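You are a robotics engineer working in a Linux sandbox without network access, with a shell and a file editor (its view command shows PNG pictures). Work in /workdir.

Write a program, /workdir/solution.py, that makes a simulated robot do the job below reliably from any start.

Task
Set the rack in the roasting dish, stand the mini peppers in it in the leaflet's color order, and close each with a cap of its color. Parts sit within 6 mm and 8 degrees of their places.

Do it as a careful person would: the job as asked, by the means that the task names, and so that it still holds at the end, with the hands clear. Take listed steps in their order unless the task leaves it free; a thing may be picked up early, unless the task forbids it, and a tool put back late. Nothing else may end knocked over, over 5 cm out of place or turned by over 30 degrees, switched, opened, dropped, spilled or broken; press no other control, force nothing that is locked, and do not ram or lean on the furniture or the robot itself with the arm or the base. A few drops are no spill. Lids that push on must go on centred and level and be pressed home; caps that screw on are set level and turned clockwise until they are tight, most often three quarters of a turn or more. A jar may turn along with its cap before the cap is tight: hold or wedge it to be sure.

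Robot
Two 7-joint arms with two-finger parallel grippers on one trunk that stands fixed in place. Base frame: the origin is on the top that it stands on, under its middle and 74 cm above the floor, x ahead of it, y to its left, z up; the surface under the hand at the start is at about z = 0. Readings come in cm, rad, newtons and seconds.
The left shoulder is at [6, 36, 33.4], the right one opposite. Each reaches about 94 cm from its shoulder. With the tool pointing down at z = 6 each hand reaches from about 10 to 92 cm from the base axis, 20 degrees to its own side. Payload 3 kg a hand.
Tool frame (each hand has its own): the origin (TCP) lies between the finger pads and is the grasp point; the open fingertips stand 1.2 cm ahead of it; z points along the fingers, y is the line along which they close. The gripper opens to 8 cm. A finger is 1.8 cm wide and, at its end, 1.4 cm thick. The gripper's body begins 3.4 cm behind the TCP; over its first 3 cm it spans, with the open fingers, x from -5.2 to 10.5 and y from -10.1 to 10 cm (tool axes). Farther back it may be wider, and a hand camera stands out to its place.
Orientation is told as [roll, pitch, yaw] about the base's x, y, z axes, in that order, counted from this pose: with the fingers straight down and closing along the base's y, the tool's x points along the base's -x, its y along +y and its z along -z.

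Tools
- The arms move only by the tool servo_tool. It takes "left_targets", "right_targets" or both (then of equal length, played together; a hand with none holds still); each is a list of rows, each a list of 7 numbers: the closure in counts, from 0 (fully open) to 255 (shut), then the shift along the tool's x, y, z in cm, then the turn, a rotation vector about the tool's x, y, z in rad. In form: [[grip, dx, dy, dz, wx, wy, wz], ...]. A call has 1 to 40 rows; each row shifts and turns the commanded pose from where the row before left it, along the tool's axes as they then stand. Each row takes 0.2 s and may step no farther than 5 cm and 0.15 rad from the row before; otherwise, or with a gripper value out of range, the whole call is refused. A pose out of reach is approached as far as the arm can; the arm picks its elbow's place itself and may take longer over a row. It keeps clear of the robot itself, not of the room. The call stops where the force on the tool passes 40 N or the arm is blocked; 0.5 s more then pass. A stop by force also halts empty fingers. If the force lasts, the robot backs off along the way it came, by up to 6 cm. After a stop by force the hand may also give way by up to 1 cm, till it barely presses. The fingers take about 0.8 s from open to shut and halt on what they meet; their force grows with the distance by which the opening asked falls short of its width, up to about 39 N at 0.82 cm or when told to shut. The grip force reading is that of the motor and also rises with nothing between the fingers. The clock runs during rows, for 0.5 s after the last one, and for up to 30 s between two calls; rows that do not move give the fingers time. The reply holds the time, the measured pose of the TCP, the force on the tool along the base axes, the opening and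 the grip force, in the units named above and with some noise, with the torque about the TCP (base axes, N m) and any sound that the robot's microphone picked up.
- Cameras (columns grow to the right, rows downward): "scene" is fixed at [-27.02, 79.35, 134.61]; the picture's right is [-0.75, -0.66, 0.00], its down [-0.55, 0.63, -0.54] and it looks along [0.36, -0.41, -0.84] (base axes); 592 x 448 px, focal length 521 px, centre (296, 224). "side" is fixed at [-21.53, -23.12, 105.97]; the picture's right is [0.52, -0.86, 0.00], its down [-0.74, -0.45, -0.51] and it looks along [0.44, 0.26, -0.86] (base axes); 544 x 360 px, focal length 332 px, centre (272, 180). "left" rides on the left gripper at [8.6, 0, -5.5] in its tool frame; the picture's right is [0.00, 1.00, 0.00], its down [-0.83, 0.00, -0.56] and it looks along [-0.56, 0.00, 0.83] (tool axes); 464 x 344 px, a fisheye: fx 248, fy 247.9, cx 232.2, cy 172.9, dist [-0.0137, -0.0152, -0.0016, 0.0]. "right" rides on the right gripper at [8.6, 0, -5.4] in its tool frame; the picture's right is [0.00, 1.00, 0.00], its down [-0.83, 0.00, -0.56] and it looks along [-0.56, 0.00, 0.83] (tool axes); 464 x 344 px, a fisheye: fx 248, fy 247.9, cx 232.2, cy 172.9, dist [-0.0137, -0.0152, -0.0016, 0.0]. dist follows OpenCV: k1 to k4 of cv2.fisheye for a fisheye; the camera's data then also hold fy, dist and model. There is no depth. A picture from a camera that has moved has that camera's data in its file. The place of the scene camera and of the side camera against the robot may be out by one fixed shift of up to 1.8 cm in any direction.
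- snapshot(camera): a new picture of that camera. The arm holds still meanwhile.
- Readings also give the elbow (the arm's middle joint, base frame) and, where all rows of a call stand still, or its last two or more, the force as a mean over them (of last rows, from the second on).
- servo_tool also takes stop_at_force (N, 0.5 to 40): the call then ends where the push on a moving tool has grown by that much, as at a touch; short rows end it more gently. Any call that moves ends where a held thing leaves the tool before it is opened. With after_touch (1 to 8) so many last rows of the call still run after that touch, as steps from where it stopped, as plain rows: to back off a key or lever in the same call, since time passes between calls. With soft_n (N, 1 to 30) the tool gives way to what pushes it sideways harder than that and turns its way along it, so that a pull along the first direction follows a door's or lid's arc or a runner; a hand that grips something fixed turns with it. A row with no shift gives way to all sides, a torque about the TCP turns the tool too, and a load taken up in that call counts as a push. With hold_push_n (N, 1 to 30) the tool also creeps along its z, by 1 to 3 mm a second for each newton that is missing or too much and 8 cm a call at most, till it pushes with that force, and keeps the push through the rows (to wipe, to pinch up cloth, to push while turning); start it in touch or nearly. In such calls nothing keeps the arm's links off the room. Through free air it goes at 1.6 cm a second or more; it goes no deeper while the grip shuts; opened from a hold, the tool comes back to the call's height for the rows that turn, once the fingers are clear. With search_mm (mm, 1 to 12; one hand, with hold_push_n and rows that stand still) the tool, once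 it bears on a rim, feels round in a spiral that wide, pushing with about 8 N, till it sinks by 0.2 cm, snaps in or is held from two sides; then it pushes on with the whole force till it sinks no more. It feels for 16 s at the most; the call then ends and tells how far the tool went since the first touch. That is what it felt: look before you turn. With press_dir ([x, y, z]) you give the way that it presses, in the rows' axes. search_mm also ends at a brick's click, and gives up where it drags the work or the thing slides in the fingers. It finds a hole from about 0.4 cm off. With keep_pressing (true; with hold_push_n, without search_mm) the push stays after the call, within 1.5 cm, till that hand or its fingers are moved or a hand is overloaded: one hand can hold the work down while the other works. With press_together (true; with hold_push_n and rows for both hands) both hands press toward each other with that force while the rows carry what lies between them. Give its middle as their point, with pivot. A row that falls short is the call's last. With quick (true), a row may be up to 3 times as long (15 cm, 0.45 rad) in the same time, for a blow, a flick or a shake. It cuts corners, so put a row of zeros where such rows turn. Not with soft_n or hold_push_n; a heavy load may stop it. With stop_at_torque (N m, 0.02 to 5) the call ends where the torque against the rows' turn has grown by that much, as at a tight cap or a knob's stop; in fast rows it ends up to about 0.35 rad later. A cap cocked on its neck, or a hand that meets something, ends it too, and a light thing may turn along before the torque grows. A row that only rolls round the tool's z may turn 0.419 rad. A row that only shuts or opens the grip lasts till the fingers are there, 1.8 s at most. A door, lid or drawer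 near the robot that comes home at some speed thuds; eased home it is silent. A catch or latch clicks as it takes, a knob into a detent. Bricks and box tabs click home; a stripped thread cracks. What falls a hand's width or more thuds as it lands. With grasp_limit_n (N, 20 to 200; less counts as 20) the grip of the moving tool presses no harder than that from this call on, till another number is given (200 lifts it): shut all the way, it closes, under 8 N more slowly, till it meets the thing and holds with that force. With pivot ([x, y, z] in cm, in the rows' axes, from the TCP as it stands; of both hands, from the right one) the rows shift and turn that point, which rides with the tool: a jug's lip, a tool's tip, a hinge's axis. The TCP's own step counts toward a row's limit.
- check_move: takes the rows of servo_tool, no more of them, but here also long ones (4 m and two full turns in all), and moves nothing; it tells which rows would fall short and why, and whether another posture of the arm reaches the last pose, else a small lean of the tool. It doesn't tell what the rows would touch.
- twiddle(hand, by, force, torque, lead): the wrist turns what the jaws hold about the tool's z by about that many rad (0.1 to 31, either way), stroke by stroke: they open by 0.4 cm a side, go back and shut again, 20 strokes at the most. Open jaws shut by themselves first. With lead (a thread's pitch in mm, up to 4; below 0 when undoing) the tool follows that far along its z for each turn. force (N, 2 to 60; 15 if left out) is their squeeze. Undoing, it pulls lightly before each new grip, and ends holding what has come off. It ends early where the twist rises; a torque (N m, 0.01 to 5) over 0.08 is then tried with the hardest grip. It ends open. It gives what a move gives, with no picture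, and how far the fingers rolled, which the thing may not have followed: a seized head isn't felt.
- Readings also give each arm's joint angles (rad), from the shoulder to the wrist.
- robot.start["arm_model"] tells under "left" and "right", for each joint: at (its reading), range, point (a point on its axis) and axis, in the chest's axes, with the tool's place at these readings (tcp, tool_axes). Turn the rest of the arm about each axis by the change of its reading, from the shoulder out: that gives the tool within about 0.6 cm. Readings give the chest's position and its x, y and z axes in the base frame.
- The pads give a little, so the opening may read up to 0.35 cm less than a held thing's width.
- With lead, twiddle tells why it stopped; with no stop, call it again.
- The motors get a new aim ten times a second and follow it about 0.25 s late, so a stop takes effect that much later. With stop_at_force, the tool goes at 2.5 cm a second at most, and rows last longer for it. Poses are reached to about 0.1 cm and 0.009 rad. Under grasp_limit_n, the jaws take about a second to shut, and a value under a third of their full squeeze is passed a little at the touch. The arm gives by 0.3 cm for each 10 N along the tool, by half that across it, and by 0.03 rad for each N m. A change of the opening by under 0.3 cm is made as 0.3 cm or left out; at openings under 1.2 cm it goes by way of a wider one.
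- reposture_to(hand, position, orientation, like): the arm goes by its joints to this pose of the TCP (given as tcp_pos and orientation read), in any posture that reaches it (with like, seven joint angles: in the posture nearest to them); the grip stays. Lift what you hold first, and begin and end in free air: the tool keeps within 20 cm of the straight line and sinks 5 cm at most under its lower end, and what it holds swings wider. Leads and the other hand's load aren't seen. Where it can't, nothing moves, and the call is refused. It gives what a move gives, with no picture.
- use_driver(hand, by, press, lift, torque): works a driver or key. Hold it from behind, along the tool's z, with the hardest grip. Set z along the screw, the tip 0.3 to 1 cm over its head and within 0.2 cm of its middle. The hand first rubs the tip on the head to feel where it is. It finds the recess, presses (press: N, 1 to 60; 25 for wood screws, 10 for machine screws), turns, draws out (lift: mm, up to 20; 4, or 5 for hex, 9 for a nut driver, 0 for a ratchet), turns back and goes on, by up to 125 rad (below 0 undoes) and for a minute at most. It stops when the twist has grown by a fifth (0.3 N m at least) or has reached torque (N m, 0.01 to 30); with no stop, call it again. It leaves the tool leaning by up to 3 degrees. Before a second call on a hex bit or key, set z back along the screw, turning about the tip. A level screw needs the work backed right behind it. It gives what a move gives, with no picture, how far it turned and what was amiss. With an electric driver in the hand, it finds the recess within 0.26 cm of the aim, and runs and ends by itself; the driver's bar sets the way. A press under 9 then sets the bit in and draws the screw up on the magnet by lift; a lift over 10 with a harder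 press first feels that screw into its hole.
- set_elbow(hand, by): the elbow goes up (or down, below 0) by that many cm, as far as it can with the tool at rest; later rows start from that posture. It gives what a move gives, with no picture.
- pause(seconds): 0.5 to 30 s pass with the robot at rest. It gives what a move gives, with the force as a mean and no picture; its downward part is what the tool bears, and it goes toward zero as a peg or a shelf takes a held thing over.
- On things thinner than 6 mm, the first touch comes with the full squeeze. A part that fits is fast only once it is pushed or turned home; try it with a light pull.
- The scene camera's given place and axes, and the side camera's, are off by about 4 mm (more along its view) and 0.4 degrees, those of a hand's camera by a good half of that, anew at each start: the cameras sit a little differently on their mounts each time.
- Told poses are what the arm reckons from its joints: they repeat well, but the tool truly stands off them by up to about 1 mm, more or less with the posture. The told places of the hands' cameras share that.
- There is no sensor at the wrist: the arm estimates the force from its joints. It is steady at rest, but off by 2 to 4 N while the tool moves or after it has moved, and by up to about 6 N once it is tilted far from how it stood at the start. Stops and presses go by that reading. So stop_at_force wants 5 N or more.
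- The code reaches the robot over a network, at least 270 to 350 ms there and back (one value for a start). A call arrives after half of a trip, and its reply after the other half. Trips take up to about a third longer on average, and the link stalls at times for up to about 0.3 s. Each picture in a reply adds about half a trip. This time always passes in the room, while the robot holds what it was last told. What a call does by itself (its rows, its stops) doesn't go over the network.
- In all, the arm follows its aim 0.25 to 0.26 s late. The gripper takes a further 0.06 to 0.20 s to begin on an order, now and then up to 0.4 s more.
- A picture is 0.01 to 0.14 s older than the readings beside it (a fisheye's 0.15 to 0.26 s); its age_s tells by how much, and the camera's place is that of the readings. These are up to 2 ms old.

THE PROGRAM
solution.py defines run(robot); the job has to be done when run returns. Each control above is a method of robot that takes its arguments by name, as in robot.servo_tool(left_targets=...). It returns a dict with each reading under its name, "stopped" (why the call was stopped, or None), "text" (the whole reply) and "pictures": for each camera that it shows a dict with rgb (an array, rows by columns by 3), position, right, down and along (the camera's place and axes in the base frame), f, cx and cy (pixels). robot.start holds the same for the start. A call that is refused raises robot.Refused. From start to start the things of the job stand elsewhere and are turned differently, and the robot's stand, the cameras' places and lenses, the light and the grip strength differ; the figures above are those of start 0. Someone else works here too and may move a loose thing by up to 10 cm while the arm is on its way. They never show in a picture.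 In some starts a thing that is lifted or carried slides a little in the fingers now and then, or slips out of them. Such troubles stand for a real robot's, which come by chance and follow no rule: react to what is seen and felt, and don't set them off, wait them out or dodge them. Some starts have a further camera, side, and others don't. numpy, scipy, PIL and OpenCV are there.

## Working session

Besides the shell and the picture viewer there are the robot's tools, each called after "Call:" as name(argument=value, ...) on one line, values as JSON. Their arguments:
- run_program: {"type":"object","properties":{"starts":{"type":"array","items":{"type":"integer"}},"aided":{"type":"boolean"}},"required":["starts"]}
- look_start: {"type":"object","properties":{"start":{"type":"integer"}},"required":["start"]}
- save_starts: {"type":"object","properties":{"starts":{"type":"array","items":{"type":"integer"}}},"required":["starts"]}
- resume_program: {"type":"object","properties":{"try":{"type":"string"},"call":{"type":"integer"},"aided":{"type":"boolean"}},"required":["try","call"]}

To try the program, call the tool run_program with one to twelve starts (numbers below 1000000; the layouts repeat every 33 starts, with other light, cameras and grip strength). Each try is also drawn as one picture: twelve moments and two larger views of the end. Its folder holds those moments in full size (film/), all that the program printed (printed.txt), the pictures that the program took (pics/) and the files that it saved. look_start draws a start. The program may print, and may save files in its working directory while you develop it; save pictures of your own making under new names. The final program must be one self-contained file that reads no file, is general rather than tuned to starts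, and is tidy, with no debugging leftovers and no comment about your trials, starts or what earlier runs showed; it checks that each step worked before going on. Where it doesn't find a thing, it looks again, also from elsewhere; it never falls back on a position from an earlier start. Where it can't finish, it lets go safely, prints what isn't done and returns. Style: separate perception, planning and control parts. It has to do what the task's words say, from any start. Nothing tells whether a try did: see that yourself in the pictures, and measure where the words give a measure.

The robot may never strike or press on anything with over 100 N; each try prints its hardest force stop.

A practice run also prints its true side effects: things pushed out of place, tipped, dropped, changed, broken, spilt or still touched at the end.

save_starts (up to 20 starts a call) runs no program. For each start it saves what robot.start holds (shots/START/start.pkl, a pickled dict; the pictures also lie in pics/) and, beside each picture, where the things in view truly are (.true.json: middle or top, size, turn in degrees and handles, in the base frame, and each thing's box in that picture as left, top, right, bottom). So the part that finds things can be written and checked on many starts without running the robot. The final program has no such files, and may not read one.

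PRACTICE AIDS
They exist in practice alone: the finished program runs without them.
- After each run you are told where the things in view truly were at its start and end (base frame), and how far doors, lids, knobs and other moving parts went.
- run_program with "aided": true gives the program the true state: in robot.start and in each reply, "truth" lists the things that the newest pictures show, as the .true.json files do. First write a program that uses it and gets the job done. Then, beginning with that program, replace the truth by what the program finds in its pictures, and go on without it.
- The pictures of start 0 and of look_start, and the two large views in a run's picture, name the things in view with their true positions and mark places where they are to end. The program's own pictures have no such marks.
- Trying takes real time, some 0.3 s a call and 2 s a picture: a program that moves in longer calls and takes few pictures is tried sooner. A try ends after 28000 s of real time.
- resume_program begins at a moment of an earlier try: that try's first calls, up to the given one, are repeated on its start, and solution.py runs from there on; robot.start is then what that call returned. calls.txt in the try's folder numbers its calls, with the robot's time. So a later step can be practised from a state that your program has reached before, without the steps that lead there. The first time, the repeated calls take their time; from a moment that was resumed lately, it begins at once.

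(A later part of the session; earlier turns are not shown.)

```bash
cd /workdir && cat src/40_arm.py src/45_solids.py src/35_eyes.py
```

```text
# ----------------------------------------------------------------------------------------------
# Planning: the arms and the room as solids
# ----------------------------------------------------------------------------------------------

def balls(points, radius):
    points = np.atleast_2d(np.asarray(points, float))
    return np.c_[points, np.full(len(points), radius)]


def hand_balls(gap):
    """The gripper as balls (x, y, z, radius) in the tool frame, at a given opening."""
    finger = np.vstack([balls(grid((-0.6, 0.0, 0.6), (0.35, 1.15), (0.9, 0.0)), 0.4),
                        balls(grid((-0.5, 0.5), (1.45,), (-1.0,)), 0.55),
                        balls(grid((-0.5, 0.5), (1.95,), (-1.9, -2.9)), 0.7)]) + (0, gap / 2, 0, 0)
    return np.vstack([
        finger, finger * (1, -1, 1, 1),
        balls(grid((-0.9, 0.9), np.linspace(-9.2, 9.2, 13), (-4.6,)), 1.2),
        balls(grid((0.0,), np.linspace(-7.8, 7.8, 7), (-6.6, -9.0)), 2.9),
        balls(grid((-4.6, -3.4), (-1.1, 0.0, 1.1), (-4.7, -6.3, -7.8)), 0.75),
        balls(grid((9.2,), (-1.0, 0.0, 1.0), (-5.3,)), 0.75),
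        balls(grid((9.3,), (-0.6, 0.6), (-6.5,)), 1.9),
        balls([(6.6, 0, -8.0), (4.6, 0, -9.0)], 1.1),
        balls([(0, 5.0, -14.0), (0, 7.6, -13.7), (0, -8.5, -12.0)], 2.4),
        balls([(0, 0, -14.0)], 5.0)])


class Arm:
    """Kinematics of one arm, for arrays of postures."""

    def __init__(self, start, hand):
        model = start["arm_model"][hand]
        chest = pose(start["chest position"], np.array(start["chest axes"], float).T)
        self.limits = np.array(model["range"], float)
        self.points = apply(chest, model["point"])
        self.axes = unit(np.array(model["axis"], float) @ chest[:3, :3].T)
        self.tool = chest @ pose(model["tcp"], np.array(model["tool_axes"], float).T)
        self.tool, self.points, self.axes = self.forward(-np.array(model["at"], float))
        self.shoulder = self.points[0]

    def forward(self, q):
        """The tool's pose, and each joint's point and axis."""
        q = np.asarray(q, float)
        T, points, axes = pose(np.zeros(q.shape[:-1] + (3,))), [], []
        for joint, (point, axis) in enumerate(zip(self.points, self.axes)):
            points.append(T[..., :3, :3] @ point + T[..., :3, 3])
            axes.append(T[..., :3, :3] @ axis)
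            R = turn(axis, q[..., joint])
            T = T @ pose(point - R @ point, R)
        return T @ self.tool, np.stack(points, -2), np.stack(axes, -2)

    def link_balls(self, q):
        """The arm's links from the shoulder to the wrist as balls, and the tool's pose."""
        tool, points, axes = self.forward(q)
        shoulder, top, elbow, wrist, flange = (points[..., j, :] for j in (0, 2, 3, 4, 6))
        mirror = np.sign(self.axes[4, 2])
        across, bend, fore, side = (mirror * axes[..., j, :] for j in (1, 3, 4, 5))
        along = tool[..., :3, 2]
        spots = [(shoulder + 6.5 * across, 6.4), (shoulder - 6.5 * across, 6.4),
                 (0.58 * shoulder + 0.42 * top, 6.2), (0.28 * shoulder + 0.72 * top, 6.2),
                 (elbow + 5.2 * bend, 6.0), (elbow - 5.2 * bend, 6.0),
                 (wrist - 29 * fore, 6.2), (wrist - 22 * fore + 1.5 * side, 6.0),
                 (wrist - 15 * fore + 6.0 * side, 4.6), (wrist - 8 * fore + 8.0 * side, 4.2),
                 (wrist + 7.0 * side, 6.0), (wrist, 5.4),
                 (flange - 9.0 * along, 5.4), (flange - 14.5 * along, 5.6)]
        centres = np.stack([centre for centre, _ in spots], -2)
        radii = np.broadcast_to([radius for _, radius in spots], centres.shape[:-1])
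        return np.concatenate([centres, radii[..., None]], -1), tool

    def akin(self, q, other):
        """Whether two postures put the elbow, the wrist and the tool in about the same places."""
        links, tools = self.link_balls(np.array([q, other]))
        return (np.linalg.norm(links[0, 4:] - links[1, 4:], axis=1).max() < 6.0
                and np.linalg.norm(difference(*tools) * (1, 1, 1, 10, 10, 10)) < 1.5)

    def slack(self, q):
        """How far each posture is from its nearest joint limit; the elbow's counts threefold."""
        room = np.minimum(q - self.limits[:, 0], self.limits[:, 1] - q)
        return np.min(room * (1, 1, 1, 3, 1, 1, 1), -1)

    def postures(self, tools, rolls=36):
        """All postures for each tool pose, the last joint swept: (index of the pose, posture)."""
        S, E, W = self.points[0], self.points[3], self.points[4]
        a = self.axes
        index = np.repeat(np.arange(len(tools)), rolls)
        q7 = np.tile(np.linspace(*(self.limits[6] + (0.15, -0.15)), rolls), len(tools))
        R7 = turn(a[6], -q7)
        link6 = tools[index] @ np.linalg.inv(self.tool) @ pose(self.points[6] - R7 @ self.points[6], R7)
        reach = S - (link6[:, :3, :3] @ W + link6[:, :3, 3])
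        upper, lower = np.linalg.norm(S - E), np.linalg.norm(W - E)
        inner = (upper ** 2 + lower ** 2 - dot(reach, reach)) / (2 * upper * lower)
        q4 = (angle_about(a[3], W - E, S - E) - np.arccos(np.clip(inner, -1, 1))) % (2 * np.pi)
        R4 = turn(a[3], q4)
        back = unit((S - E) @ R4 - (W - E))
        side, toward = link6[:, :3, :3] @ a[5], unit(reach)
        level = toward - dot(toward, side)[:, None] * side
        cosine = dot(back, a[4]) / np.linalg.norm(level, axis=-1)
        solvable = (np.abs(inner) < 1) & (np.abs(cosine) < 1)
        sine = np.sqrt(1 - np.clip(cosine, -1, 1) ** 2)

        def frame(u, v):
            normal = unit(np.cross(u, v))
            return np.stack([np.broadcast_to(u, normal.shape), normal, np.cross(u, normal)], -1)

        found = []
        for wrist_flip in (1, -1):
            fore = cosine[:, None] * unit(level) + wrist_flip * sine[:, None] * np.cross(side, unit(level))
            link4 = frame(fore, toward) @ np.swapaxes(frame(a[4], back), 1, 2)
            wrist = np.swapaxes(link4, 1, 2) @ link6[:, :3, :3]
            q5 = angle_about(a[4], a[5], wrist @ a[5])
            q6 = angle_about(a[5], a[4], turn(a[4], -q5) @ wrist @ a[4])
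            link3 = link4 @ np.swapaxes(R4, 1, 2)
            upper_axis = link3 @ a[2]
            for shoulder_flip in (1, -1):
                q2 = shoulder_flip * np.arccos(np.clip(dot(upper_axis, a[2]), -1, 1))
                q1 = angle_about(a[0], turn(a[1], q2) @ a[2], upper_axis)
                q3 = angle_about(a[2], a[1], turn(a[1], -q2) @ turn(a[0], -q1) @ link3 @ a[1])
                q = np.stack([q1, q2, q3, q4, q5, q6, q7], -1)
                keep = solvable & (self.slack(q) > 0.1)
                found.append((index[keep], q[keep]))
        return tuple(np.concatenate(column) for column in zip(*found))

    def follow(self, q, goals, steps=5):
        """The postures on straight tool paths to the goals, with the least joint motion."""
        q, track = np.array(q, float), []
        for step in range(steps + 1):
            tool, points, axes = self.forward(q)
            shift = goals[:, :3, 3] - tool[:, :3, 3]
            spin = Rotation.from_matrix(goals[:, :3, :3] @ np.swapaxes(tool[:, :3, :3], 1, 2)).as_rotvec()
            J = np.concatenate([np.cross(axes, tool[:, None, :3, 3] - points) / 30, axes], -1)
            error = np.c_[shift / 30, spin] / max(steps - step, 1)
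            gram = np.swapaxes(J, 1, 2) @ J + 1e-4 * np.eye(6)
            q = q + (J @ np.linalg.solve(gram, error[..., None]))[..., 0]
            track.append(q)
        return np.stack(track, 1)


class Solid:
    """A box, or with a radius a box or cylinder that is rounded about its z."""

    def __init__(self, frame, centre, half, radius=0.0):
        self.frame, self.half, self.radius = frame @ pose(centre), np.array(half, float), radius
        self.extent = np.abs(self.frame[:3, :3]) @ (self.half + (radius, radius, 0))

    def distance(self, points):
        over = np.abs(to_local(self.frame, points)) - self.half
        x, y, z = over[..., 0], over[..., 1], over[..., 2]
        side = np.hypot(np.maximum(x, 0), np.maximum(y, 0)) + np.minimum(np.maximum(x, y), 0) - self.radius
        return np.hypot(np.maximum(side, 0), np.maximum(z, 0)) + np.minimum(np.maximum(side, z), 0)


def clearance(solids, spheres, limit=6.0):
    """The least distance, up to the limit, between the solids and each set of balls."""
    centres, radii = spheres[..., :3], spheres[..., 3]
    least = np.full(radii.shape, limit)
    if radii.size == 0:
        return least.min(-1)
    sets = tuple(range(radii.ndim - 1))
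    low, high = (centres - radii[..., None]).min(sets), (centres + radii[..., None]).max(sets)
    for solid in solids:
        middle, reach = solid.frame[:3, 3], solid.extent + limit
        near = np.all((low < middle + reach) & (high > middle - reach), -1)
        if near.any():
            least[..., near] = np.minimum(least[..., near], solid.distance(centres[..., near, :]) - radii[..., near])
    return least.min(-1)


def placed(T, spheres):
    centres = apply(T, spheres[:, :3])
    return np.concatenate([centres, np.broadcast_to(spheres[:, 3:], centres.shape[:-1] + (1,))], -1)


def part_solids(part):
    if part.shape is RACK:
        return [Solid(part.pose, (0, 0, RACK_TOP / 2), (*RACK_HALF, RACK_TOP / 2)),
                Solid(part.pose, (0, 0, KNOB_TOP / 2), (0, 0, KNOB_TOP / 2), KNOB_RADIUS)]
    if part.shape is PEPPER:
        return [Solid(part.pose, (0, 0, 3.4), (0, 0, 2.2), 2.6), Solid(part.pose, (0, 0, 0.6), (0, 0, 0.6), 2.1)]
    return [Solid(part.pose, (0, 0, 0.8), (0, 0, 0.8), 2.45), Solid(part.pose, (0, 0, 1.8), (0, 0, 0.25), 1.9),
            Solid(part.pose, (0, 0, 2.9), (0, 0, 1.0), 0.7)]


def part_balls(shape):
    """A part as balls in its own frame."""
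    if shape is RACK:
        return balls(grid(np.linspace(-15.6, 15.6, 13), np.linspace(-7.9, 7.9, 7), (1.2,)), 1.3)
    if shape is PEPPER:
        return np.vstack([balls([(0, 0, 1.9)], 1.9), balls(1.3 * circle(8) + (0, 0, 4.4), 1.3)])
    return np.vstack([balls(1.75 * circle(10) + (0, 0, 1.3), 0.6), balls([(0, 0, 3.2)], 0.7)])


def dish_solids(dish):
    (long, wide), high, wall = DISH_HALF, DISH_RIM / 2, DISH_WALL / 2
    solids = [Solid(dish, (0, 0, DISH_FLOOR / 2), (long, wide, DISH_FLOOR / 2))]
    for side in (1, -1):
        solids += [Solid(dish, (0, side * (wide - wall), high), (long, wall, high)),
                   Solid(dish, (side * (long - wall), 0, high), (wall, wide, high)),
                   Solid(dish, (side * (long + 1.5), 0, high), (1.5, 4.3, high))]
    return solids


def leaflet_solids(leaflet):
    """The sheet, the back and the foot of the leaflet's stand; its frame has x pointing into it."""
    half = SHEET_WIDTH / 2 + 0.3
    sheet = leaflet @ pose(rotation=turn((0, 1, 0), SHEET_LEAN))
    return [Solid(sheet, (1.0, 0, SHEET_HEIGHT / 2), (1.3, half, SHEET_HEIGHT / 2 + 0.3)),
            Solid(leaflet, (SHEET_FOOT - 4.5, 0, 13.0), (4.5, half, 13.0)),
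            Solid(leaflet, (SHEET_FOOT / 2 + 2, 0, 4.0), (SHEET_FOOT / 2 - 2, half, 4.0))]


def pole_solids():
    """The camera pole between the arms, and its clamp."""
    return [Solid(axis_pose((0.8, 0, 0), (-0.185, 0, 1)), (0, 0, 55), (0, 0, 55), 3.5),
            Solid(pose(), (-1, 0, 5.5), (3, 0, 5.5), 5.0)]


def room_solids(world):
    """The table, the two walls and the pole."""
    wall_x, wall_y = world.corner
    return [Solid(pose(), (0, 0, -50), (300, 300, 50)),
            Solid(pose(), (wall_x + 50, 0, 0), (50, 300, 300)),
            Solid(pose(), (0, wall_y - 50, 0), (300, 50, 300))] + pole_solids()


def base_solids(arm):
    """An arm's column and, second, the wider zone round its foot that the robot keeps out of."""
    foot = pose((*arm.shoulder[:2], 0))
    return [Solid(foot, (0, 0, 15), (0, 0, 15), 6.5), Solid(foot, (0, 0, 7.7), (0, 0, 7.7), 10.7),
            Solid(foot, (-5, 0, 1.5), (6, 5, 1.5), 4.8)]


def arm_solids(arm, q):
    links, tool = arm.link_balls(q)
    return ([Solid(pose(), ball[:3], (0, 0, 0.85 * ball[3]), ball[3]) for ball in links]
            + [Solid(tool, (3.0, 0, -7.5), (8.3, 10.4, 8.8))])


def screen_solids(arms, hand, postures):
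    """The parts of the robot that may stand in the sight of a hand's camera."""
    other = other_hand(hand)
    return arm_solids(arms[other], postures[other]) + [base_solids(arm)[0] for arm in arms.values()] + pole_solids()


def world_solids(world):
    """Everything on and round the table. Until the leaflet is found, wide bounds stand in for it."""
    solids = room_solids(world)
    if world.leaflet is None:
        solids.append(Solid(pose((41, 20, 0), turn((0, 1, 0), SHEET_LEAN)), (10, 0, 15), (10, 40, 15)))
        solids.append(Solid(pose(), (0, 0, 4), (300, 300, 4)))
    else:
        solids += leaflet_solids(world.leaflet)
    if world.dish is not None:
        solids += dish_solids(world.dish)
    if world.rack is not None:
        solids += part_solids(world.rack_part())
    solids += [Solid(board, (0, 0, BOARD_TOP / 2), (*half, BOARD_TOP / 2)) for half, board in world.boards]
    for part in world.parts:
        solids += part_solids(part)
    return solids


# ----------------------------------------------------------------------------------------------
# Perception: keeping the world up to date
# ----------------------------------------------------------------------------------------------

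GOOD_SUPPORT = 0.5
STAYS_PUT = springs((0.2, 0.2, 1e-3), (1e-4, 1e-4, 0.015))
ANYHOW = springs((5.0, 5.0, 2.0), (0.15, 0.15, 0.3))


def table_spots(yaws):
    return grid(np.arange(10, 72, 2), np.arange(-64, 92, 2), np.radians(yaws))


def find_furnishings(world, views):
    """Look for whichever of rack, dish, boards, leaflet and walls is still unknown."""
    def find(outline, spots, taken=()):
        T, share = locate(outline, views, spots, [T for T in taken if T is not None])
        return T if share > GOOD_SUPPORT else None

    any_way = table_spots(np.arange(-180, 0, 7.5))
    if world.rack is None:
        world.rack = find(RACK_EDGES, any_way)
    if world.dish is None:
        world.dish = find(DISH_EDGES, any_way, [world.rack])
    for half, outline in zip(BOARD_HALVES, BOARD_EDGES):
        if half not in dict(world.boards):
            board = find(outline, any_way, [world.rack, world.dish, *dict(world.boards).values()])
            world.boards += [] if board is None else [(half, board)]
    if world.leaflet is None:
        world.leaflet = find(SHEET_EDGES, table_spots(np.arange(-45, 46, 7.5)))
    corner = find(WALL_EDGES, grid(np.arange(56, 100, 2), np.arange(-90, -40, 2), [0]))
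    if corner is not None:
        world.corner = corner[:2, 3]


def sighting(outline, view, T, enough):
    """The pose as a new picture sharpens it, and whether the picture confirms it (None: can't tell)."""
    distance = np.linalg.norm(T[:3, 3] - view.eye)
    if distance > 48.0 or tally(outline, [view], T)[1] < 25:
        return T, None
    sharper = refine_outline(outline, [view], T, STAYS_PUT, (0.6, 0.4, 0.3))
    hits, in_sight = tally(outline, [view], sharper)
    if hits < enough * in_sight:
        return T, False if distance < 40.0 else None
    return sharper if distance < 40.0 else T, True


def update_furnishings(world, view):
    """Sharpen dish and rack by a picture, or doubt them. Gives whether it shows the dish unmoved."""
    mark(view, view.crowded, world, world.parts)
    seated, verdicts = world.rack_seated(), {}
    if world.rack is not None:
        rack, verdicts["rack"] = sighting(RACK_EDGES_IN_DISH if seated else RACK_EDGES_ANYWHERE, view, world.rack, 0.7)
        if seated:
            world.dish = rack @ np.linalg.inv(world.rack) @ world.dish
        world.rack = rack
    world.dish, verdicts["dish"] = sighting(DISH_EDGES, view, world.dish, 0.55)
    if seated and verdicts["rack"]:
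        return True
    world.doubts |= {name for name, verdict in verdicts.items() if verdict is False}
    return bool(verdicts["dish"])


def spots_round(T):
    return grid(np.arange(-12, 13, 1.5), np.arange(-12, 13, 1.5), np.radians(np.arange(-30, 31, 6))) + (*T[:2, 3], yaw_of(T))


def shift_between(T, other):
    """About how far the ends of a long thing lie apart at two poses."""
    return np.linalg.norm(difference(T, other) * (1, 1, 1, 15, 15, 15))


def find_dish_again(world, view):
    """Find the dish near its last place; what is in it has gone along. Gives whether it had stayed."""
    view.crowded[:] = 0
    stayed = refine_outline(DISH_EDGES, [view], world.dish, STAYS_PUT, (0.6, 0.4, 0.3))
    dish, share = locate(DISH_EDGES, [view], spots_round(world.dish))
    if share < support(DISH_EDGES, [view], stayed) + 0.1:
        dish, share = stayed, support(DISH_EDGES, [view], stayed)
    if share < GOOD_SUPPORT:
        return False
    moved, move = shift_between(dish, world.dish) > 0.6, dish @ np.linalg.inv(world.dish)
    if moved:
        world.rack = move @ world.rack if world.rack_seated() else world.rack
        for part in filter(world.in_dish, world.parts):
            part.pose, part.views = move @ part.pose, []
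    world.dish = dish
    return not moved


def find_rack_again(world, view):
    """Find the rack near its last place, be it on something. Gives whether it had stayed."""
    if any(map(world.in_a_hole, world.parts)):
        return find_dish_again(world, view)
    x, y, yaw = *world.rack[:2, 3], yaw_of(world.rack)
    starts = [world.rack, locate(RACK_EDGES, [view], spots_round(world.rack))[0], raised(world.dish, DISH_FLOOR)]
    starts += [flat_pose(x + dx, y + dy, yaw, z) for dx, dy, z in grid((-2, 0, 2), (-2, 0, 2), (0.5, 3.0))]
    fits = [refine_outline(RACK_EDGES_ANYWHERE, [view], T, ANYHOW, (1.5, 1.5, 1.0, 0.7, 0.5, 0.3))
            for T in starts if T is not None]
    rack = max(fits, key=partial(support, RACK_EDGES_ANYWHERE, [view]))
    if support(RACK_EDGES_ANYWHERE, [view], rack) < GOOD_SUPPORT:
        return False
    if tilt_of(rack) < 0.03 and rack[2, 3] < 0.9:
        level = DISH_FLOOR * within(world.dish, (2.0, 2.0), rack[:3, 3])
        rack = refine_outline(RACK_EDGES_ANYWHERE, [view], flat_pose(*rack[:2, 3], yaw_of(rack), level))
    moved, world.rack = shift_between(rack, world.rack) > 0.8, rack
    return not moved


def find_in_hand(world, view, part):
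    """A carried part as the picture of the hand that holds it shows it; it may have slid."""
    expected = part.pose
    if part.shape is RACK:
        stiffness = springs((0.4, 0.4, 0.4), (0.05, 0.05, 0.1))
        T = refine_outline(RACK_EDGES_ANYWHERE, [view], expected, stiffness, (1.0, 0.7, 0.5, 0.3, 0.2, 0.2))
        return replace(part, pose=T, score=support(RACK_EDGES_ANYWHERE, [view], T))
    stiffness = springs((0.3, 0.1, 0.3), (0.1, 0.25, 0.1), view.tool[:3, :3])
    spin = np.r_[0, 0, 0, expected[:3, 2]]
    stiffness -= 0.98 * np.outer(stiffness @ spin, stiffness @ spin) / (spin @ stiffness @ spin)
    backdrop = Backdrop(replace(world, rack=None), view, part, world.parts)
    seen = fit_part(part, [backdrop], (0.8, 0.6, 0.4, 0.3, 0.2, 0.2), lambda _: expected, stiffness)
    seen.add_tint(backdrop.tint(seen) * (seen.score > FAIR_MATCH))
    return seen


def mark_carried(view, part):
    """Rule the carried part out of a picture, so that it isn't taken for something on the table."""
    points = grid(*[(-half - 0.3, half + 0.3) for half in RACK_HALF], (0, RACK_TOP))
    if part.shape is RACK:
        points = apply(part.pose, np.linspace(points[:, None], points[None], 9).reshape(-1, 3))
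    else:
        points = part.centre + 1.15 * (body_points(part) - part.centre)
    if view.faces(part.centre):
        view.fill(view.carried, points, 1)
```

```bash
cd /workdir && cat src/25_things.py src/30_parts.py
```

```text
# ----------------------------------------------------------------------------------------------
# Perception: dish, rack, boards, leaflet and walls
# ----------------------------------------------------------------------------------------------

ON_TABLE = springs((30, 30, 1e-3), (1e-4, 1e-4, 1.0))


@dataclass(frozen=True, eq=False)
class Outline:
    """Edges of a rigid thing. Each row has a point, the way along the edge and the way out."""
    edges: np.ndarray
    signal: str             # the map that is higher inside the edges, if any
    walled: bool = False    # whether walls go down from the edges and blur those that face the camera

    def at(self, T):
        """The edges' points and the ways along and out of them, for any array of poses."""
        along, out = (self.edges[:, column] @ np.swapaxes(T[..., :3, :3], -1, -2) for column in (1, 2))
        return apply(T, self.edges[:, 0]), along, out


def side(start, end, out, spacing=1.0):
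    start, end = np.array(start, float), np.array(end, float)
    points = np.linspace(start, end, int(np.linalg.norm(end - start) / spacing) + 1)
    return np.stack(np.broadcast_arrays(points, unit(end - start), np.array(out, float)), 1)


def rectangle(half, z, corner=1.0):
    x, y = half
    return np.concatenate([edge for s in (1, -1) for edge in (
        side((corner - x, s * y, z), (x - corner, s * y, z), (0, s, 0)),
        side((s * x, corner - y, z), (s * x, y - corner, z), (s, 0, 0)))])


def hole_edges():
    ring = circle(16)
    return np.concatenate([np.stack([(x, y, RACK_TOP) + HOLE_RADIUS * ring, np.cross(UP, ring), -ring], 1)
                           for x, y in HOLES])


def on_sheet(across, up):
    """Leaflet-frame points of the sheet, so far to the left of its middle and up from its foot."""
    return np.stack(np.broadcast_arrays(up * np.sin(SHEET_LEAN), across, up * np.cos(SHEET_LEAN)), -1)


def sheet_edges():
    half = SHEET_WIDTH / 2
    return np.concatenate([side(on_sheet(1 - half, 0), on_sheet(half - 1, 0), -on_sheet(0, 1))]
                          + [side(on_sheet(s * half, 1), on_sheet(s * half, 16), (0, s, 0)) for s in (1, -1)])


DISH_EDGES = Outline(rectangle(DISH_HALF, DISH_RIM, 1.5), "pale", walled=True)
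RACK_EDGES = Outline(np.concatenate([rectangle(RACK_HALF, RACK_TOP), hole_edges()]), "pale")
RACK_EDGES_ANYWHERE, RACK_EDGES_IN_DISH = Outline(RACK_EDGES.edges, None), Outline(hole_edges(), None)
BOARD_EDGES = [Outline(rectangle(half, BOARD_TOP), "light", walled=True) for half in BOARD_HALVES]
SHEET_EDGES = Outline(sheet_edges(), "pale")
WALL_EDGES = Outline(np.concatenate([side((0, 2, 0), (0, 45, 0), (1, 0, 0)),
                                     side((-2, 0, 0), (-45, 0, 0), (0, -1, 0))]), "dark")


def outline_edges(outline, view, T, reach, covered):
    points, along, out = outline.at(T)
    sight = unit(points - view.eye)
    normals = unit(np.cross(along, sight))
    normals *= np.sign(dot(normals, out))[:, None]
    pixels = view.project(points[:, None] + normals[:, None] * np.array([-1, 0, 1])[:, None] * (reach + 0.2))
    free = ~lookup(covered, pixels, outside=1).any(-1) & (sight[:, 2] < -0.45) & ~view.screened(points)
    if outline.walled:
        free &= dot(out, sight) * points[:, 2] > -0.15
    if free.sum() < 8:
        return None

    def contrast(spots):
        change = np.linalg.norm([falls(channel, spots) for channel in view.rgb], axis=0)
        level = lookup(view.rgb[1], spots).mean(-1, keepdims=True) + 10
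        if outline.signal is None:
            return change / level
        return change / level * ramp(gaussian_filter1d(falls(view.maps[outline.signal], spots), 3.0), -0.02, 0.06)

    return find_edges(view, points[free], normals[free], reach, contrast)


def cover(view):
    """Where the gripper or something colourful hides what lies behind."""
    return view.blind | view.carried | view.crowded | (view.colours[DULL] < 0.5)


def gather_outline(outline, views, T, reach):
    found = [outline_edges(outline, view, T, reach, cover(view)) for view in views]
    return [edges for edges in found if edges is not None]


def refine_outline(outline, views, T, stiffness=ON_TABLE, reaches=(1.5, 1.0, 0.6, 0.4, 0.3)):
    return fit_pose(T, partial(gather_outline, outline, views), lambda _: T, stiffness, reaches)


def tally(outline, views, T):
    """At how many of the outline's points the pictures have an edge, and how many are in sight."""
    found = gather_outline(outline, views, T, 0.6)
    return (sum(np.sum((np.abs(edges.offsets) < 0.3) & (edges.weights > 0)) for edges in found),
            sum(len(edges.points) for edges in found))


def support(outline, views, T):
    hits, in_sight = tally(outline, views, T)
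    return hits / (in_sight + 15)


def contrasts(outline, view, spots, margin):
    """For each spot (x, y, yaw): the mean contrast across the outline's edges, at most 1."""
    coarse = replace(outline, edges=outline.edges[::3])
    signal = np.where(cover(view), np.nan, cv2.GaussianBlur(view.maps[outline.signal], (0, 0), 1.5))
    scores = []
    for chunk in np.array_split(spots, len(spots) // 2000 + 1):
        points, _, out = coarse.at(flat_pose(*chunk.T))
        inside, outside = (lookup(signal, view.project(points + way * margin * out), np.nan) for way in (-1, 1))
        scores.append(np.mean(np.nan_to_num(np.clip((inside - outside) / 0.4, -1, 1)), -1))
    return np.concatenate(scores)


def locate(outline, views, spots, taken=()):
    """The best pose on the table among and between the spots, clear of the poses taken; and its support."""
    for T in taken:
        spots = spots[np.linalg.norm(spots[:, :2] - T[:2, 3], axis=1) > 14.0]
    between = grid(np.arange(-1.5, 1.6, 0.75), np.arange(-1.5, 1.6, 0.75), np.radians(np.arange(-5, 5.1, 2.5)))
    best = None, 0.0
    for view in views:
        middles = apply(flat_pose(*spots.T), [outline.edges[:, 0].mean(0)])[:, 0]
        near = spots[np.linalg.norm(view.project(middles) - view.centre, axis=1) < 0.7 * view.focal[0]]
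        if len(near) == 0:
            continue
        for spot in near[np.argsort(-contrasts(outline, view, near, 1.6))[:4]]:
            spot = spot + between[np.argmax(contrasts(outline, view, spot + between, 0.7))]
            T = refine_outline(outline, views, flat_pose(*spot))
            best = max(best, (T, support(outline, views, T)), key=itemgetter(1))
    return best


def read_order(view, leaflet):
    """The colour of each hole in the leaflet's drawing from above, or None if it isn't clear."""
    middles = grid(np.arange(-17, 17, 0.2), np.arange(2, 22, 0.2))
    dots = HOLES * PLAN_SCALE * (-1, 1)
    gaps = np.vstack([dots + (1.2, 0), dots - (1.2, 0), dots * (1, 0)])
    ring = 0.4 * circle(8)[:, :2]

    def pixels(spots):
        return view.project(on_sheet(spots[..., 0], spots[..., 1]) @ leaflet[:3, :3].T + leaflet[:3, 3])

    vivid = (1 - view.colours[DULL]) * (1 - view.blind)
    in_dots = lookup(vivid, pixels(middles[:, None, None] + dots[:, None] + ring)).mean(-1)
    score = (in_dots.mean(1) + in_dots.min(1)) / 2 - lookup(vivid, pixels(middles[:, None] + gaps)).mean(1)
    if score.max() < 0.5:
        return None
    middle = middles[score > score.max() - 0.05].mean(0)
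    u, v = (lookup(channel, pixels(middle + dots[:, None] + ring), order=1).mean(-1) for channel in view.chroma)
    by_hue = np.argsort(np.arctan2(v, u))
    if np.diff(np.arctan2(v, u)[by_hue])[1::2].min() < 0.1:
        return None
    return [COLOURS[rank // 2] for rank in np.argsort(by_hue)]


def calibrate(views, things):
    """Find how one camera sits on its mount, from views of things with (outline, pose) on the table."""
    poses, mount = [T for _, T in things], np.eye(4)
    stiffness = block_diag(springs((0.3, 0.3, 0.3), (0.005, 0.005, 0.005)), *[ON_TABLE] * len(things))
    for reach in (1.0, 0.7, 0.5, 0.4, 0.3, 0.3):
        rows, found = [], []
        for slot, ((outline, _), T) in enumerate(zip(things, poses), 1):
            for edges in gather_outline(outline, views, T, reach):
                block = np.zeros((len(edges.points), len(things) + 1, 6))
                block[:, 0] = -edges.levers(edges.view.eye) @ np.kron(np.eye(2), edges.view.told[:3, :3])
                block[:, slot] = edges.levers(T[:3, 3])
                rows.append(block.reshape(len(block), -1))
                found.append(edges)
        pull = np.r_[difference(np.eye(4), mount), np.zeros(6 * len(things))]
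        step = least_squares(np.vstack(rows), np.concatenate([e.offsets for e in found]),
                             np.concatenate([e.weights for e in found]), stiffness, pull, reach).reshape(-1, 6)
        mount, poses = nudged(mount, step[0]), [nudged(T, change) for T, change in zip(poses, step[1:])]
        for view in views:
            view.frame = view.told @ mount
    return mount, poses


# ----------------------------------------------------------------------------------------------
# Perception: peppers and caps
# ----------------------------------------------------------------------------------------------

AT_REST = springs((3.0, 3.0, 0.25), (0.12, 0.12, 0.6))
IN_A_HOLE = springs((3.0, 3.0, 0.02), (0.005, 0.005, 0.6))
NO_MATCH, FAIR_MATCH, GOOD_MATCH = 0.3, 0.68, 0.8
SIGHT_RANGE, VIEWS_KEPT = 55.0, 3
CROSS = cv2.getStructuringElement(cv2.MORPH_CROSS, (3, 3))


@lru_cache
def mesh(profile, lobes=0.0):
    ring = circle(40) * (1 + lobes * np.cos(np.arange(40) * 4 * 2 * np.pi / 40))[:, None]
    return np.vstack([ring * radius + (0, 0, height) for height, radius in profile])


def body_points(part):
    extra = [mesh(PLUG), mesh(STEM)] if part.shape is CAP else []
    return apply(part.pose, np.vstack([mesh(part.shape.profile, LOBES)] + extra))


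def pieces(world, part, eye):
    """What is seen of a part, as convex pieces from back to front: (points, colour label)."""
    label, eye = LABELS[part.colour], to_local(part.pose, eye)
    skin = apply(part.pose, mesh(part.shape.profile, LOBES))
    if part.shape is CAP:
        plug, calyx, stem = (apply(part.pose, mesh(profile)) for profile in (PLUG, CALYX, STEM))
        if eye[2] < PLUG[1][0]:
            return [(stem, UNSURE), (skin, label), (plug, DULL)]
        return [(skin, label), (calyx, GREEN if label == GREEN else DULL), (stem, UNSURE)]
    if world.rack is not None and within(world.rack, RACK_HALF, part.centre):
        skin[:, 2] = np.maximum(skin[:, 2], world.rack[2, 3] + RACK_TOP)
    if unit(eye - (0, 0, PEPPER_HEIGHT))[2] < 0.25:
        return [(skin, label)]
    return [(skin, label), (apply(part.pose, mesh(MOUTH, LOBES)), HOLLOW)]


def contour(view, points, count):
    """Evenly spaced points on the outline of a convex piece, and the ways out of it."""
    pixels = view.project(points)
    hull = cv2.convexHull(pixels.astype(np.float32), returnPoints=False)[:, 0]
    hull = np.r_[hull, hull[0]]
    run = np.r_[0, np.cumsum(np.linalg.norm(np.diff(pixels[hull], axis=0), axis=1))]
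    spots = np.stack([np.interp((np.arange(count) + 0.5) * run[-1] / count, run, column)
                      for column in points[hull].T], -1)
    along = np.diff(points[hull], axis=0)[np.searchsorted(run, (np.arange(count) + 0.5) * run[-1] / count) - 1]
    normals = unit(np.cross(along, spots - view.eye))
    return spots, normals * np.sign(dot(normals, spots - points.mean(0)))[:, None]


class Backdrop:
    """One picture as the setting of one part: the other parts behind it, and all that hides it."""

    def __init__(self, world, view, part, others):
        self.world, self.view = world, view
        self.behind, self.hidden = np.full(view.blind.shape, DULL, np.uint8), view.blind | view.carried
        sight, distance = unit(part.centre - view.eye), np.linalg.norm(part.centre - view.eye)
        for other in sorted(others, key=lambda other: -np.linalg.norm(other.centre - view.eye)):
            offset = other.centre - view.eye
            if dot(unit(offset), sight) < np.cos(min(12 / np.linalg.norm(offset), 1.0)):
                continue
            for points, label in pieces(world, other, view.eye):
                if np.linalg.norm(offset) < distance:
                    view.fill(self.hidden, points, 1)
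                else:
                    view.fill(self.behind, points, label)

    def visible_share(self, part):
        offset = part.centre - self.view.eye
        if np.linalg.norm(offset) > SIGHT_RANGE or self.view.screened(part.centre):
            return 0.0
        return 1 - lookup(self.hidden, self.view.project(body_points(part)), outside=1).mean()

    def labels(self, drawn):
        image = self.behind.copy()
        for points, label in drawn:
            self.view.fill(image, points, label)
        return image

    def edges(self, part, reach):
        drawn = pieces(self.world, part, self.view.eye)
        image = self.labels(drawn)
        outlines = [contour(self.view, points, int(8 * np.ptp(points, axis=0).max()))
                    for points, label in drawn if label != UNSURE]
        points, normals = (np.vstack(column) for column in zip(*outlines))
        pixels = self.view.project(points)
        across = 2.0 * unit(self.view.project(points + 0.1 * normals) - pixels)
        inside, outside = lookup(image, pixels - across), lookup(image, pixels + across)
        keep = (inside != outside) & (np.maximum(inside, outside) != UNSURE)
        keep &= lookup(self.hidden, pixels - across, 1) + lookup(self.hidden, pixels + across, 1) == 0
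        if keep.sum() < 6:
            return None
        points, normals, inside, outside = points[keep], normals[keep], inside[keep], outside[keep]
        on_rim = (to_local(part.pose, points)[:, 2] > PEPPER_HEIGHT - 0.1) & (drawn[-1][1] == HOLLOW) & (inside != HOLLOW)

        def contrast(spots):
            fall = np.zeros((UNSURE,) + spots.shape[:2])
            for label in {*inside, *outside} - {DULL, HOLLOW}:
                fall[label] = falls(self.view.colours[label], spots) / 3
            signal = fall[inside, np.arange(len(spots))] - fall[outside, np.arange(len(spots))]
            darkening = falls(self.view.maps["bright"], spots) / 2
            signal[on_rim] = np.maximum(signal, darkening)[on_rim]
            if reach < 0.7:
                signal[inside == HOLLOW] = -darkening[inside == HOLLOW]
            return signal

        return find_edges(self.view, points, normals, reach, contrast)

    def match(self, part):
        """The overlap of the part's skin with its colour in the picture, from 0 to 1."""
        label, drawn = LABELS[part.colour], pieces(self.world, part, self.view.eye)
        own, near, rim = (np.zeros_like(self.hidden) for _ in range(3))
        for points, _ in drawn:
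            self.view.fill(own, points, 1)
            self.view.fill(near, points + 0.4 * (points - points.mean(0)), 1)
        if drawn[-1][1] == HOLLOW:
            self.view.fill(rim, apply(part.pose, mesh(PEPPER.profile[-1:], LOBES)), 1)
        image = self.labels(drawn)
        crisp = cv2.morphologyEx(image, cv2.MORPH_GRADIENT, CROSS) == 0
        spots = np.nonzero(near & ~self.hidden & (own | (self.behind == DULL)) & (image != UNSURE) & crisp)
        skin, hollow, on_rim = image[spots] == label, image[spots] == HOLLOW, (rim[spots] > 0) & (image[spots] == label)
        colour, bright = self.view.colours[label][spots], self.view.maps["bright"][spots]
        seen, stray = ramp(colour, 0.15, 0.6), ramp(colour, 0.4, 0.9) * (1 - 0.5 * own[spots])
        doubt = ramp(seen[skin].sum() / (skin.sum() + 1), 0.05, 0.25)
        if hollow.sum() > 10 and on_rim.sum() > 10:
            shade = np.median(bright[hollow])
            seen[on_rim] = np.maximum(seen, 0.85 * ramp(bright - shade, 0.3, 0.6))[on_rim]
            stray[hollow] *= ramp(bright[hollow] - np.median(bright[on_rim]), -0.45, -0.15)
            doubt *= 0.6 + 0.4 * ramp(np.median(bright[on_rim]) - shade, 0.0, 0.25)
        stem = self.view.colours[GREEN][(image == UNSURE) & (own > self.hidden)]
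        if len(stem) > 20:
            doubt *= 0.6 + 0.4 * ramp(stem.mean(), 0.0, 0.08)
        return doubt * seen[skin].sum() / (skin.sum() + stray[~skin].sum() + 1)

    def tint(self, part):
        """Above 0 for an orange skin and below for a red one, told by its least glaring pixels."""
        skin = np.zeros_like(self.hidden)
        for points, label in pieces(self.world, part, self.view.eye):
            self.view.fill(skin, points, label == WARM)
        u, v = self.view.chroma[:, skin > self.hidden]
        if len(u) < 50:
            return 0.0
        pure = u + v >= np.percentile(u + v, 70)
        return np.clip(np.mean(v[pure] - 0.6 * (u[pure] - 0.6)) - 0.08, -0.1, 0.1) * min(len(u), 1500)


def rest_levels(world, part, spot):
    """The heights at which the part's lowest point may rest near that spot."""
    ring = spot + 1.5 * circle(8)
    levels = np.zeros(len(ring))
    for half, board in world.boards:
        levels[within(board, half, ring)] = BOARD_TOP
    if world.dish is not None:
        levels[within(world.dish, DISH_HALF, ring)] = DISH_FLOOR
    levels = set(levels)
    if world.rack is not None and within(world.rack, RACK_HALF, spot):
        levels.add(world.rack[2, 3] + RACK_TOP)
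    for other in world.parts:
        if part.shape is CAP and other.shape is PEPPER and np.linalg.norm(other.centre[:2] - spot[:2]) < 2.6:
            levels.add(other.pose[2, 3] + PEPPER_HEIGHT - PLUG[1][0])
    return np.array(sorted(levels))


def settled(world, part, T):
    """The pose, drawn toward a height and a tilt at which the part rests if it is near them."""
    def attraction(misses, width):
        miss = misses[np.argmin(np.abs(misses))]
        return miss / (1 + (miss / width) ** 4)

    lowest = min(body_points(replace(part, pose=T))[::2], key=itemgetter(2))
    drop = attraction(rest_levels(world, part, lowest) - lowest[2], 0.9)
    tip = attraction(np.array(part.shape.rests) - tilt_of(T), 0.15)
    return nudged(T, np.r_[0, 0, drop, tip * unit(np.cross(UP, T[:3, 2]))])


def fit_part(part, backdrops, reaches, anchor=None, stiffness=AT_REST):
    """The part moved onto its edges in the pictures, and scored by the last of them."""
    def gather(T, reach):
        found = [backdrop.edges(replace(part, pose=T), reach) for backdrop in backdrops]
        return [edges for edges in found if edges is not None]

    def standing(T):
        return flat_pose(*T[:2, 3], yaw_of(T), DISH_FLOOR)

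    world = backdrops[0].world
    if anchor is None:
        anchor, stiffness = (standing, IN_A_HOLE) if world.in_a_hole(part) else (partial(settled, world, part), stiffness)
    fitted = replace(part, pose=fit_pose(part.pose, gather, anchor, stiffness, reaches),
                     views=[backdrop.view for backdrop in backdrops])
    fitted.score = backdrops[-1].match(fitted)
    return fitted


def corroborate(world, part, others, earlier):
    """Sharpen a part found in one picture by the earlier ones that agree. Also gives its merit."""
    chosen = [Backdrop(world, part.views[-1], part, others)]
    single = part.score
    for view in sorted(earlier, key=lambda view: np.linalg.norm(view.eye - part.centre)):
        backdrop = Backdrop(world, view, part, others)
        if (len(chosen) == VIEWS_KEPT or any(np.linalg.norm(view.eye - b.view.eye) < 3.0 for b in chosen)
                or backdrop.visible_share(part) < 0.6 or backdrop.match(part) < NO_MATCH):
            continue
        joint = fit_part(part, [backdrop] + chosen, (0.8, 0.5, 0.4, 0.3))
        if joint.score > single - 0.05 and backdrop.match(joint) > FAIR_MATCH:
            part, chosen = joint, [backdrop] + chosen
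            part.proven |= min(joint.score, backdrop.match(joint)) > GOOD_MATCH
    return part, sum(backdrop.match(part) - 0.5 for backdrop in chosen)


def guesses(world, view, pixel, colour):
    """Every way in which a pepper or a cap could rest with its middle at that pixel, and its odds."""
    ways = [(PEPPER, 0, 1, 0.0), (PEPPER, 1, 8, -0.01), (PEPPER, 2, 1, -0.06), (CAP, 0, 1, 0.0), (CAP, 2, 5, -0.06)]
    for shape, rest, count, odds in ways:
        for heading in circle(count):
            tilt = shape.rests[rest]
            part = Part(shape, colour, axis_pose((0, 0, 0), np.sin(tilt) * heading + np.cos(tilt) * UP))
            above = part.centre[2] - body_points(part)[:, 2].min()
            levels = {level for z in (above, above + 5) for level in rest_levels(world, part, view.meet(pixel, z))}
            for level in levels:
                shift = view.meet(pixel, level + above) - part.centre
                yield replace(part, pose=pose(shift) @ part.pose), odds


def identify(world, view, pixel, colour, others, earlier):
    """The part that best explains a patch of colour, or None."""
    tried = [(part, odds) for part, odds in guesses(world, view, pixel, colour)]
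    backdrop = Backdrop(world, view, tried[0][0], others)
    if backdrop.visible_share(tried[0][0]) < 0.5:
        return None
    tried = [(fit_part(part, [backdrop], (1.2, 0.8, 0.5)), odds) for part, odds in tried]
    finalists = []
    for part, odds in sorted(tried, key=lambda entry: -entry[0].score - entry[1])[:4]:
        part = fit_part(part, [backdrop], (0.5, 0.4, 0.3))
        if part.score > FAIR_MATCH - 0.1:
            part, merit = corroborate(world, part, others, earlier)
            finalists.append((part, merit + odds))
    part = max(finalists, key=itemgetter(1), default=(None,))[0]
    if part is None or part.score < FAIR_MATCH:
        return None
    part.add_tint(backdrop.tint(part))
    return part


def mark(view, mask, world, parts):
    """Paint the parts, a little enlarged, into a mask of the picture."""
    for part in parts:
        for points, _ in pieces(world, part, view.eye) if view.faces(part.centre) else ():
            view.fill(mask, points + 0.12 * (points - points.mean(0)), 1)
    return mask


def patches(world, view, parts):
    """The middles and colours of the patches that none of the parts explains, the biggest first."""
    taken, found = mark(view, view.blind | view.carried, world, parts), []
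    for colour, strength in zip(("red", "yellow", "green"), view.colours):
        mask = ((strength > 0.5) & (taken == 0)).astype(np.uint8)
        filled = np.zeros_like(mask)
        for outline in cv2.findContours(cv2.morphologyEx(mask, cv2.MORPH_CLOSE, np.ones((3, 3))),
                                        cv2.RETR_EXTERNAL, cv2.CHAIN_APPROX_SIMPLE)[0]:
            hull = cv2.convexHull(outline)
            span = np.linalg.norm(view.meet(outline[0, 0], 3.0) - view.eye) / view.focal[0]
            cv2.drawContours(filled, [hull if cv2.contourArea(hull) * span ** 2 < 36 else outline], -1, 1, cv2.FILLED)
        depth = cv2.GaussianBlur(cv2.distanceTransform(np.pad(filled, 1), cv2.DIST_L2, 5)[1:-1, 1:-1], (0, 0), 2)
        while depth.max() > 4:
            row, column = np.unravel_index(np.argmax(depth), depth.shape)
            radius, pixel = float(depth[row, column]), np.array([column, row], float)
            spot = view.meet(pixel, 3.0)
            size = radius * np.linalg.norm(spot - view.eye) / view.focal[0]
            disc = cv2.circle(np.zeros_like(mask), (int(column), int(row)), int(1.6 * radius), 1, cv2.FILLED) > 0
            depth[disc] = 0
            if size > 1.1 and np.sum(disc & (mask > 0)) > 0.7 * radius ** 2 and spot[0] < world.corner[0] + 3:
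                found.append((size, pixel, colour))
    return [entry[1:] for entry in sorted(found, key=lambda entry: -entry[0])]


def review(world, view, part, earlier):
    """Hold a known part against a new picture, and sharpen its pose. Gives whether it is still there."""
    others = world.without(part).parts
    backdrop = Backdrop(world, view, part, others)
    if backdrop.visible_share(part) < 0.7 or world.is_capped(part):
        return True
    distance = np.linalg.norm(view.eye - part.centre)
    seen_closer = any(1.5 * np.linalg.norm(old.eye - part.centre) < distance for old in part.views[-1:])
    fresh = fit_part(part, [backdrop], (0.8, 0.5, 0.4, 0.3))
    if fresh.score >= max(FAIR_MATCH, min(part.score, 0.85) - 0.12):
        if not (seen_closer and len(part.views) > 1):
            part.become(corroborate(world, fresh, others, part.views)[0])
        part.add_tint(backdrop.tint(fresh))
        return True
    if fresh.score < NO_MATCH:
        return False
    rival = None
    if not (seen_closer or world.in_a_hole(part)):
        rival = identify(world, view, view.project(fresh.centre), part.colour, others, [*earlier, *part.views])
    if rival and rival.score > max(fresh.score + 0.1, GOOD_MATCH):
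        part.become(rival)
    else:
        part.score += (0.2 if seen_closer else 0.5) * (fresh.score - part.score)
    return part.score > FAIR_MATCH - 0.08


def update_parts(world, view, earlier, dish_confirmed=True):
    """Bring the known parts in line with a new picture: confirm, move, drop and add them."""
    for part in sorted(world.parts, key=lambda part: np.linalg.norm(part.centre - view.eye)):
        if review(world, view, part, earlier):
            continue
        if world.in_dish(part) and not dish_confirmed:
            world.doubts.add("dish")
            return
        world.parts.remove(part)
        earlier = [*earlier, *part.views]
    for pixel, colour in patches(world, view, world.parts):
        part = identify(world, view, pixel, colour, world.parts, earlier)
        rivals = [other for other in world.parts if part and overlap(part, other)]
        if part and all(part.score > rival.score and not world.is_capped(rival) for rival in rivals):
            world.parts = [other for other in world.parts if other not in rivals] + [part]


def overlap(part, other):
    return np.linalg.norm(part.centre - other.centre) < (3.8 if part.shape is other.shape is PEPPER else 2.3)
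```

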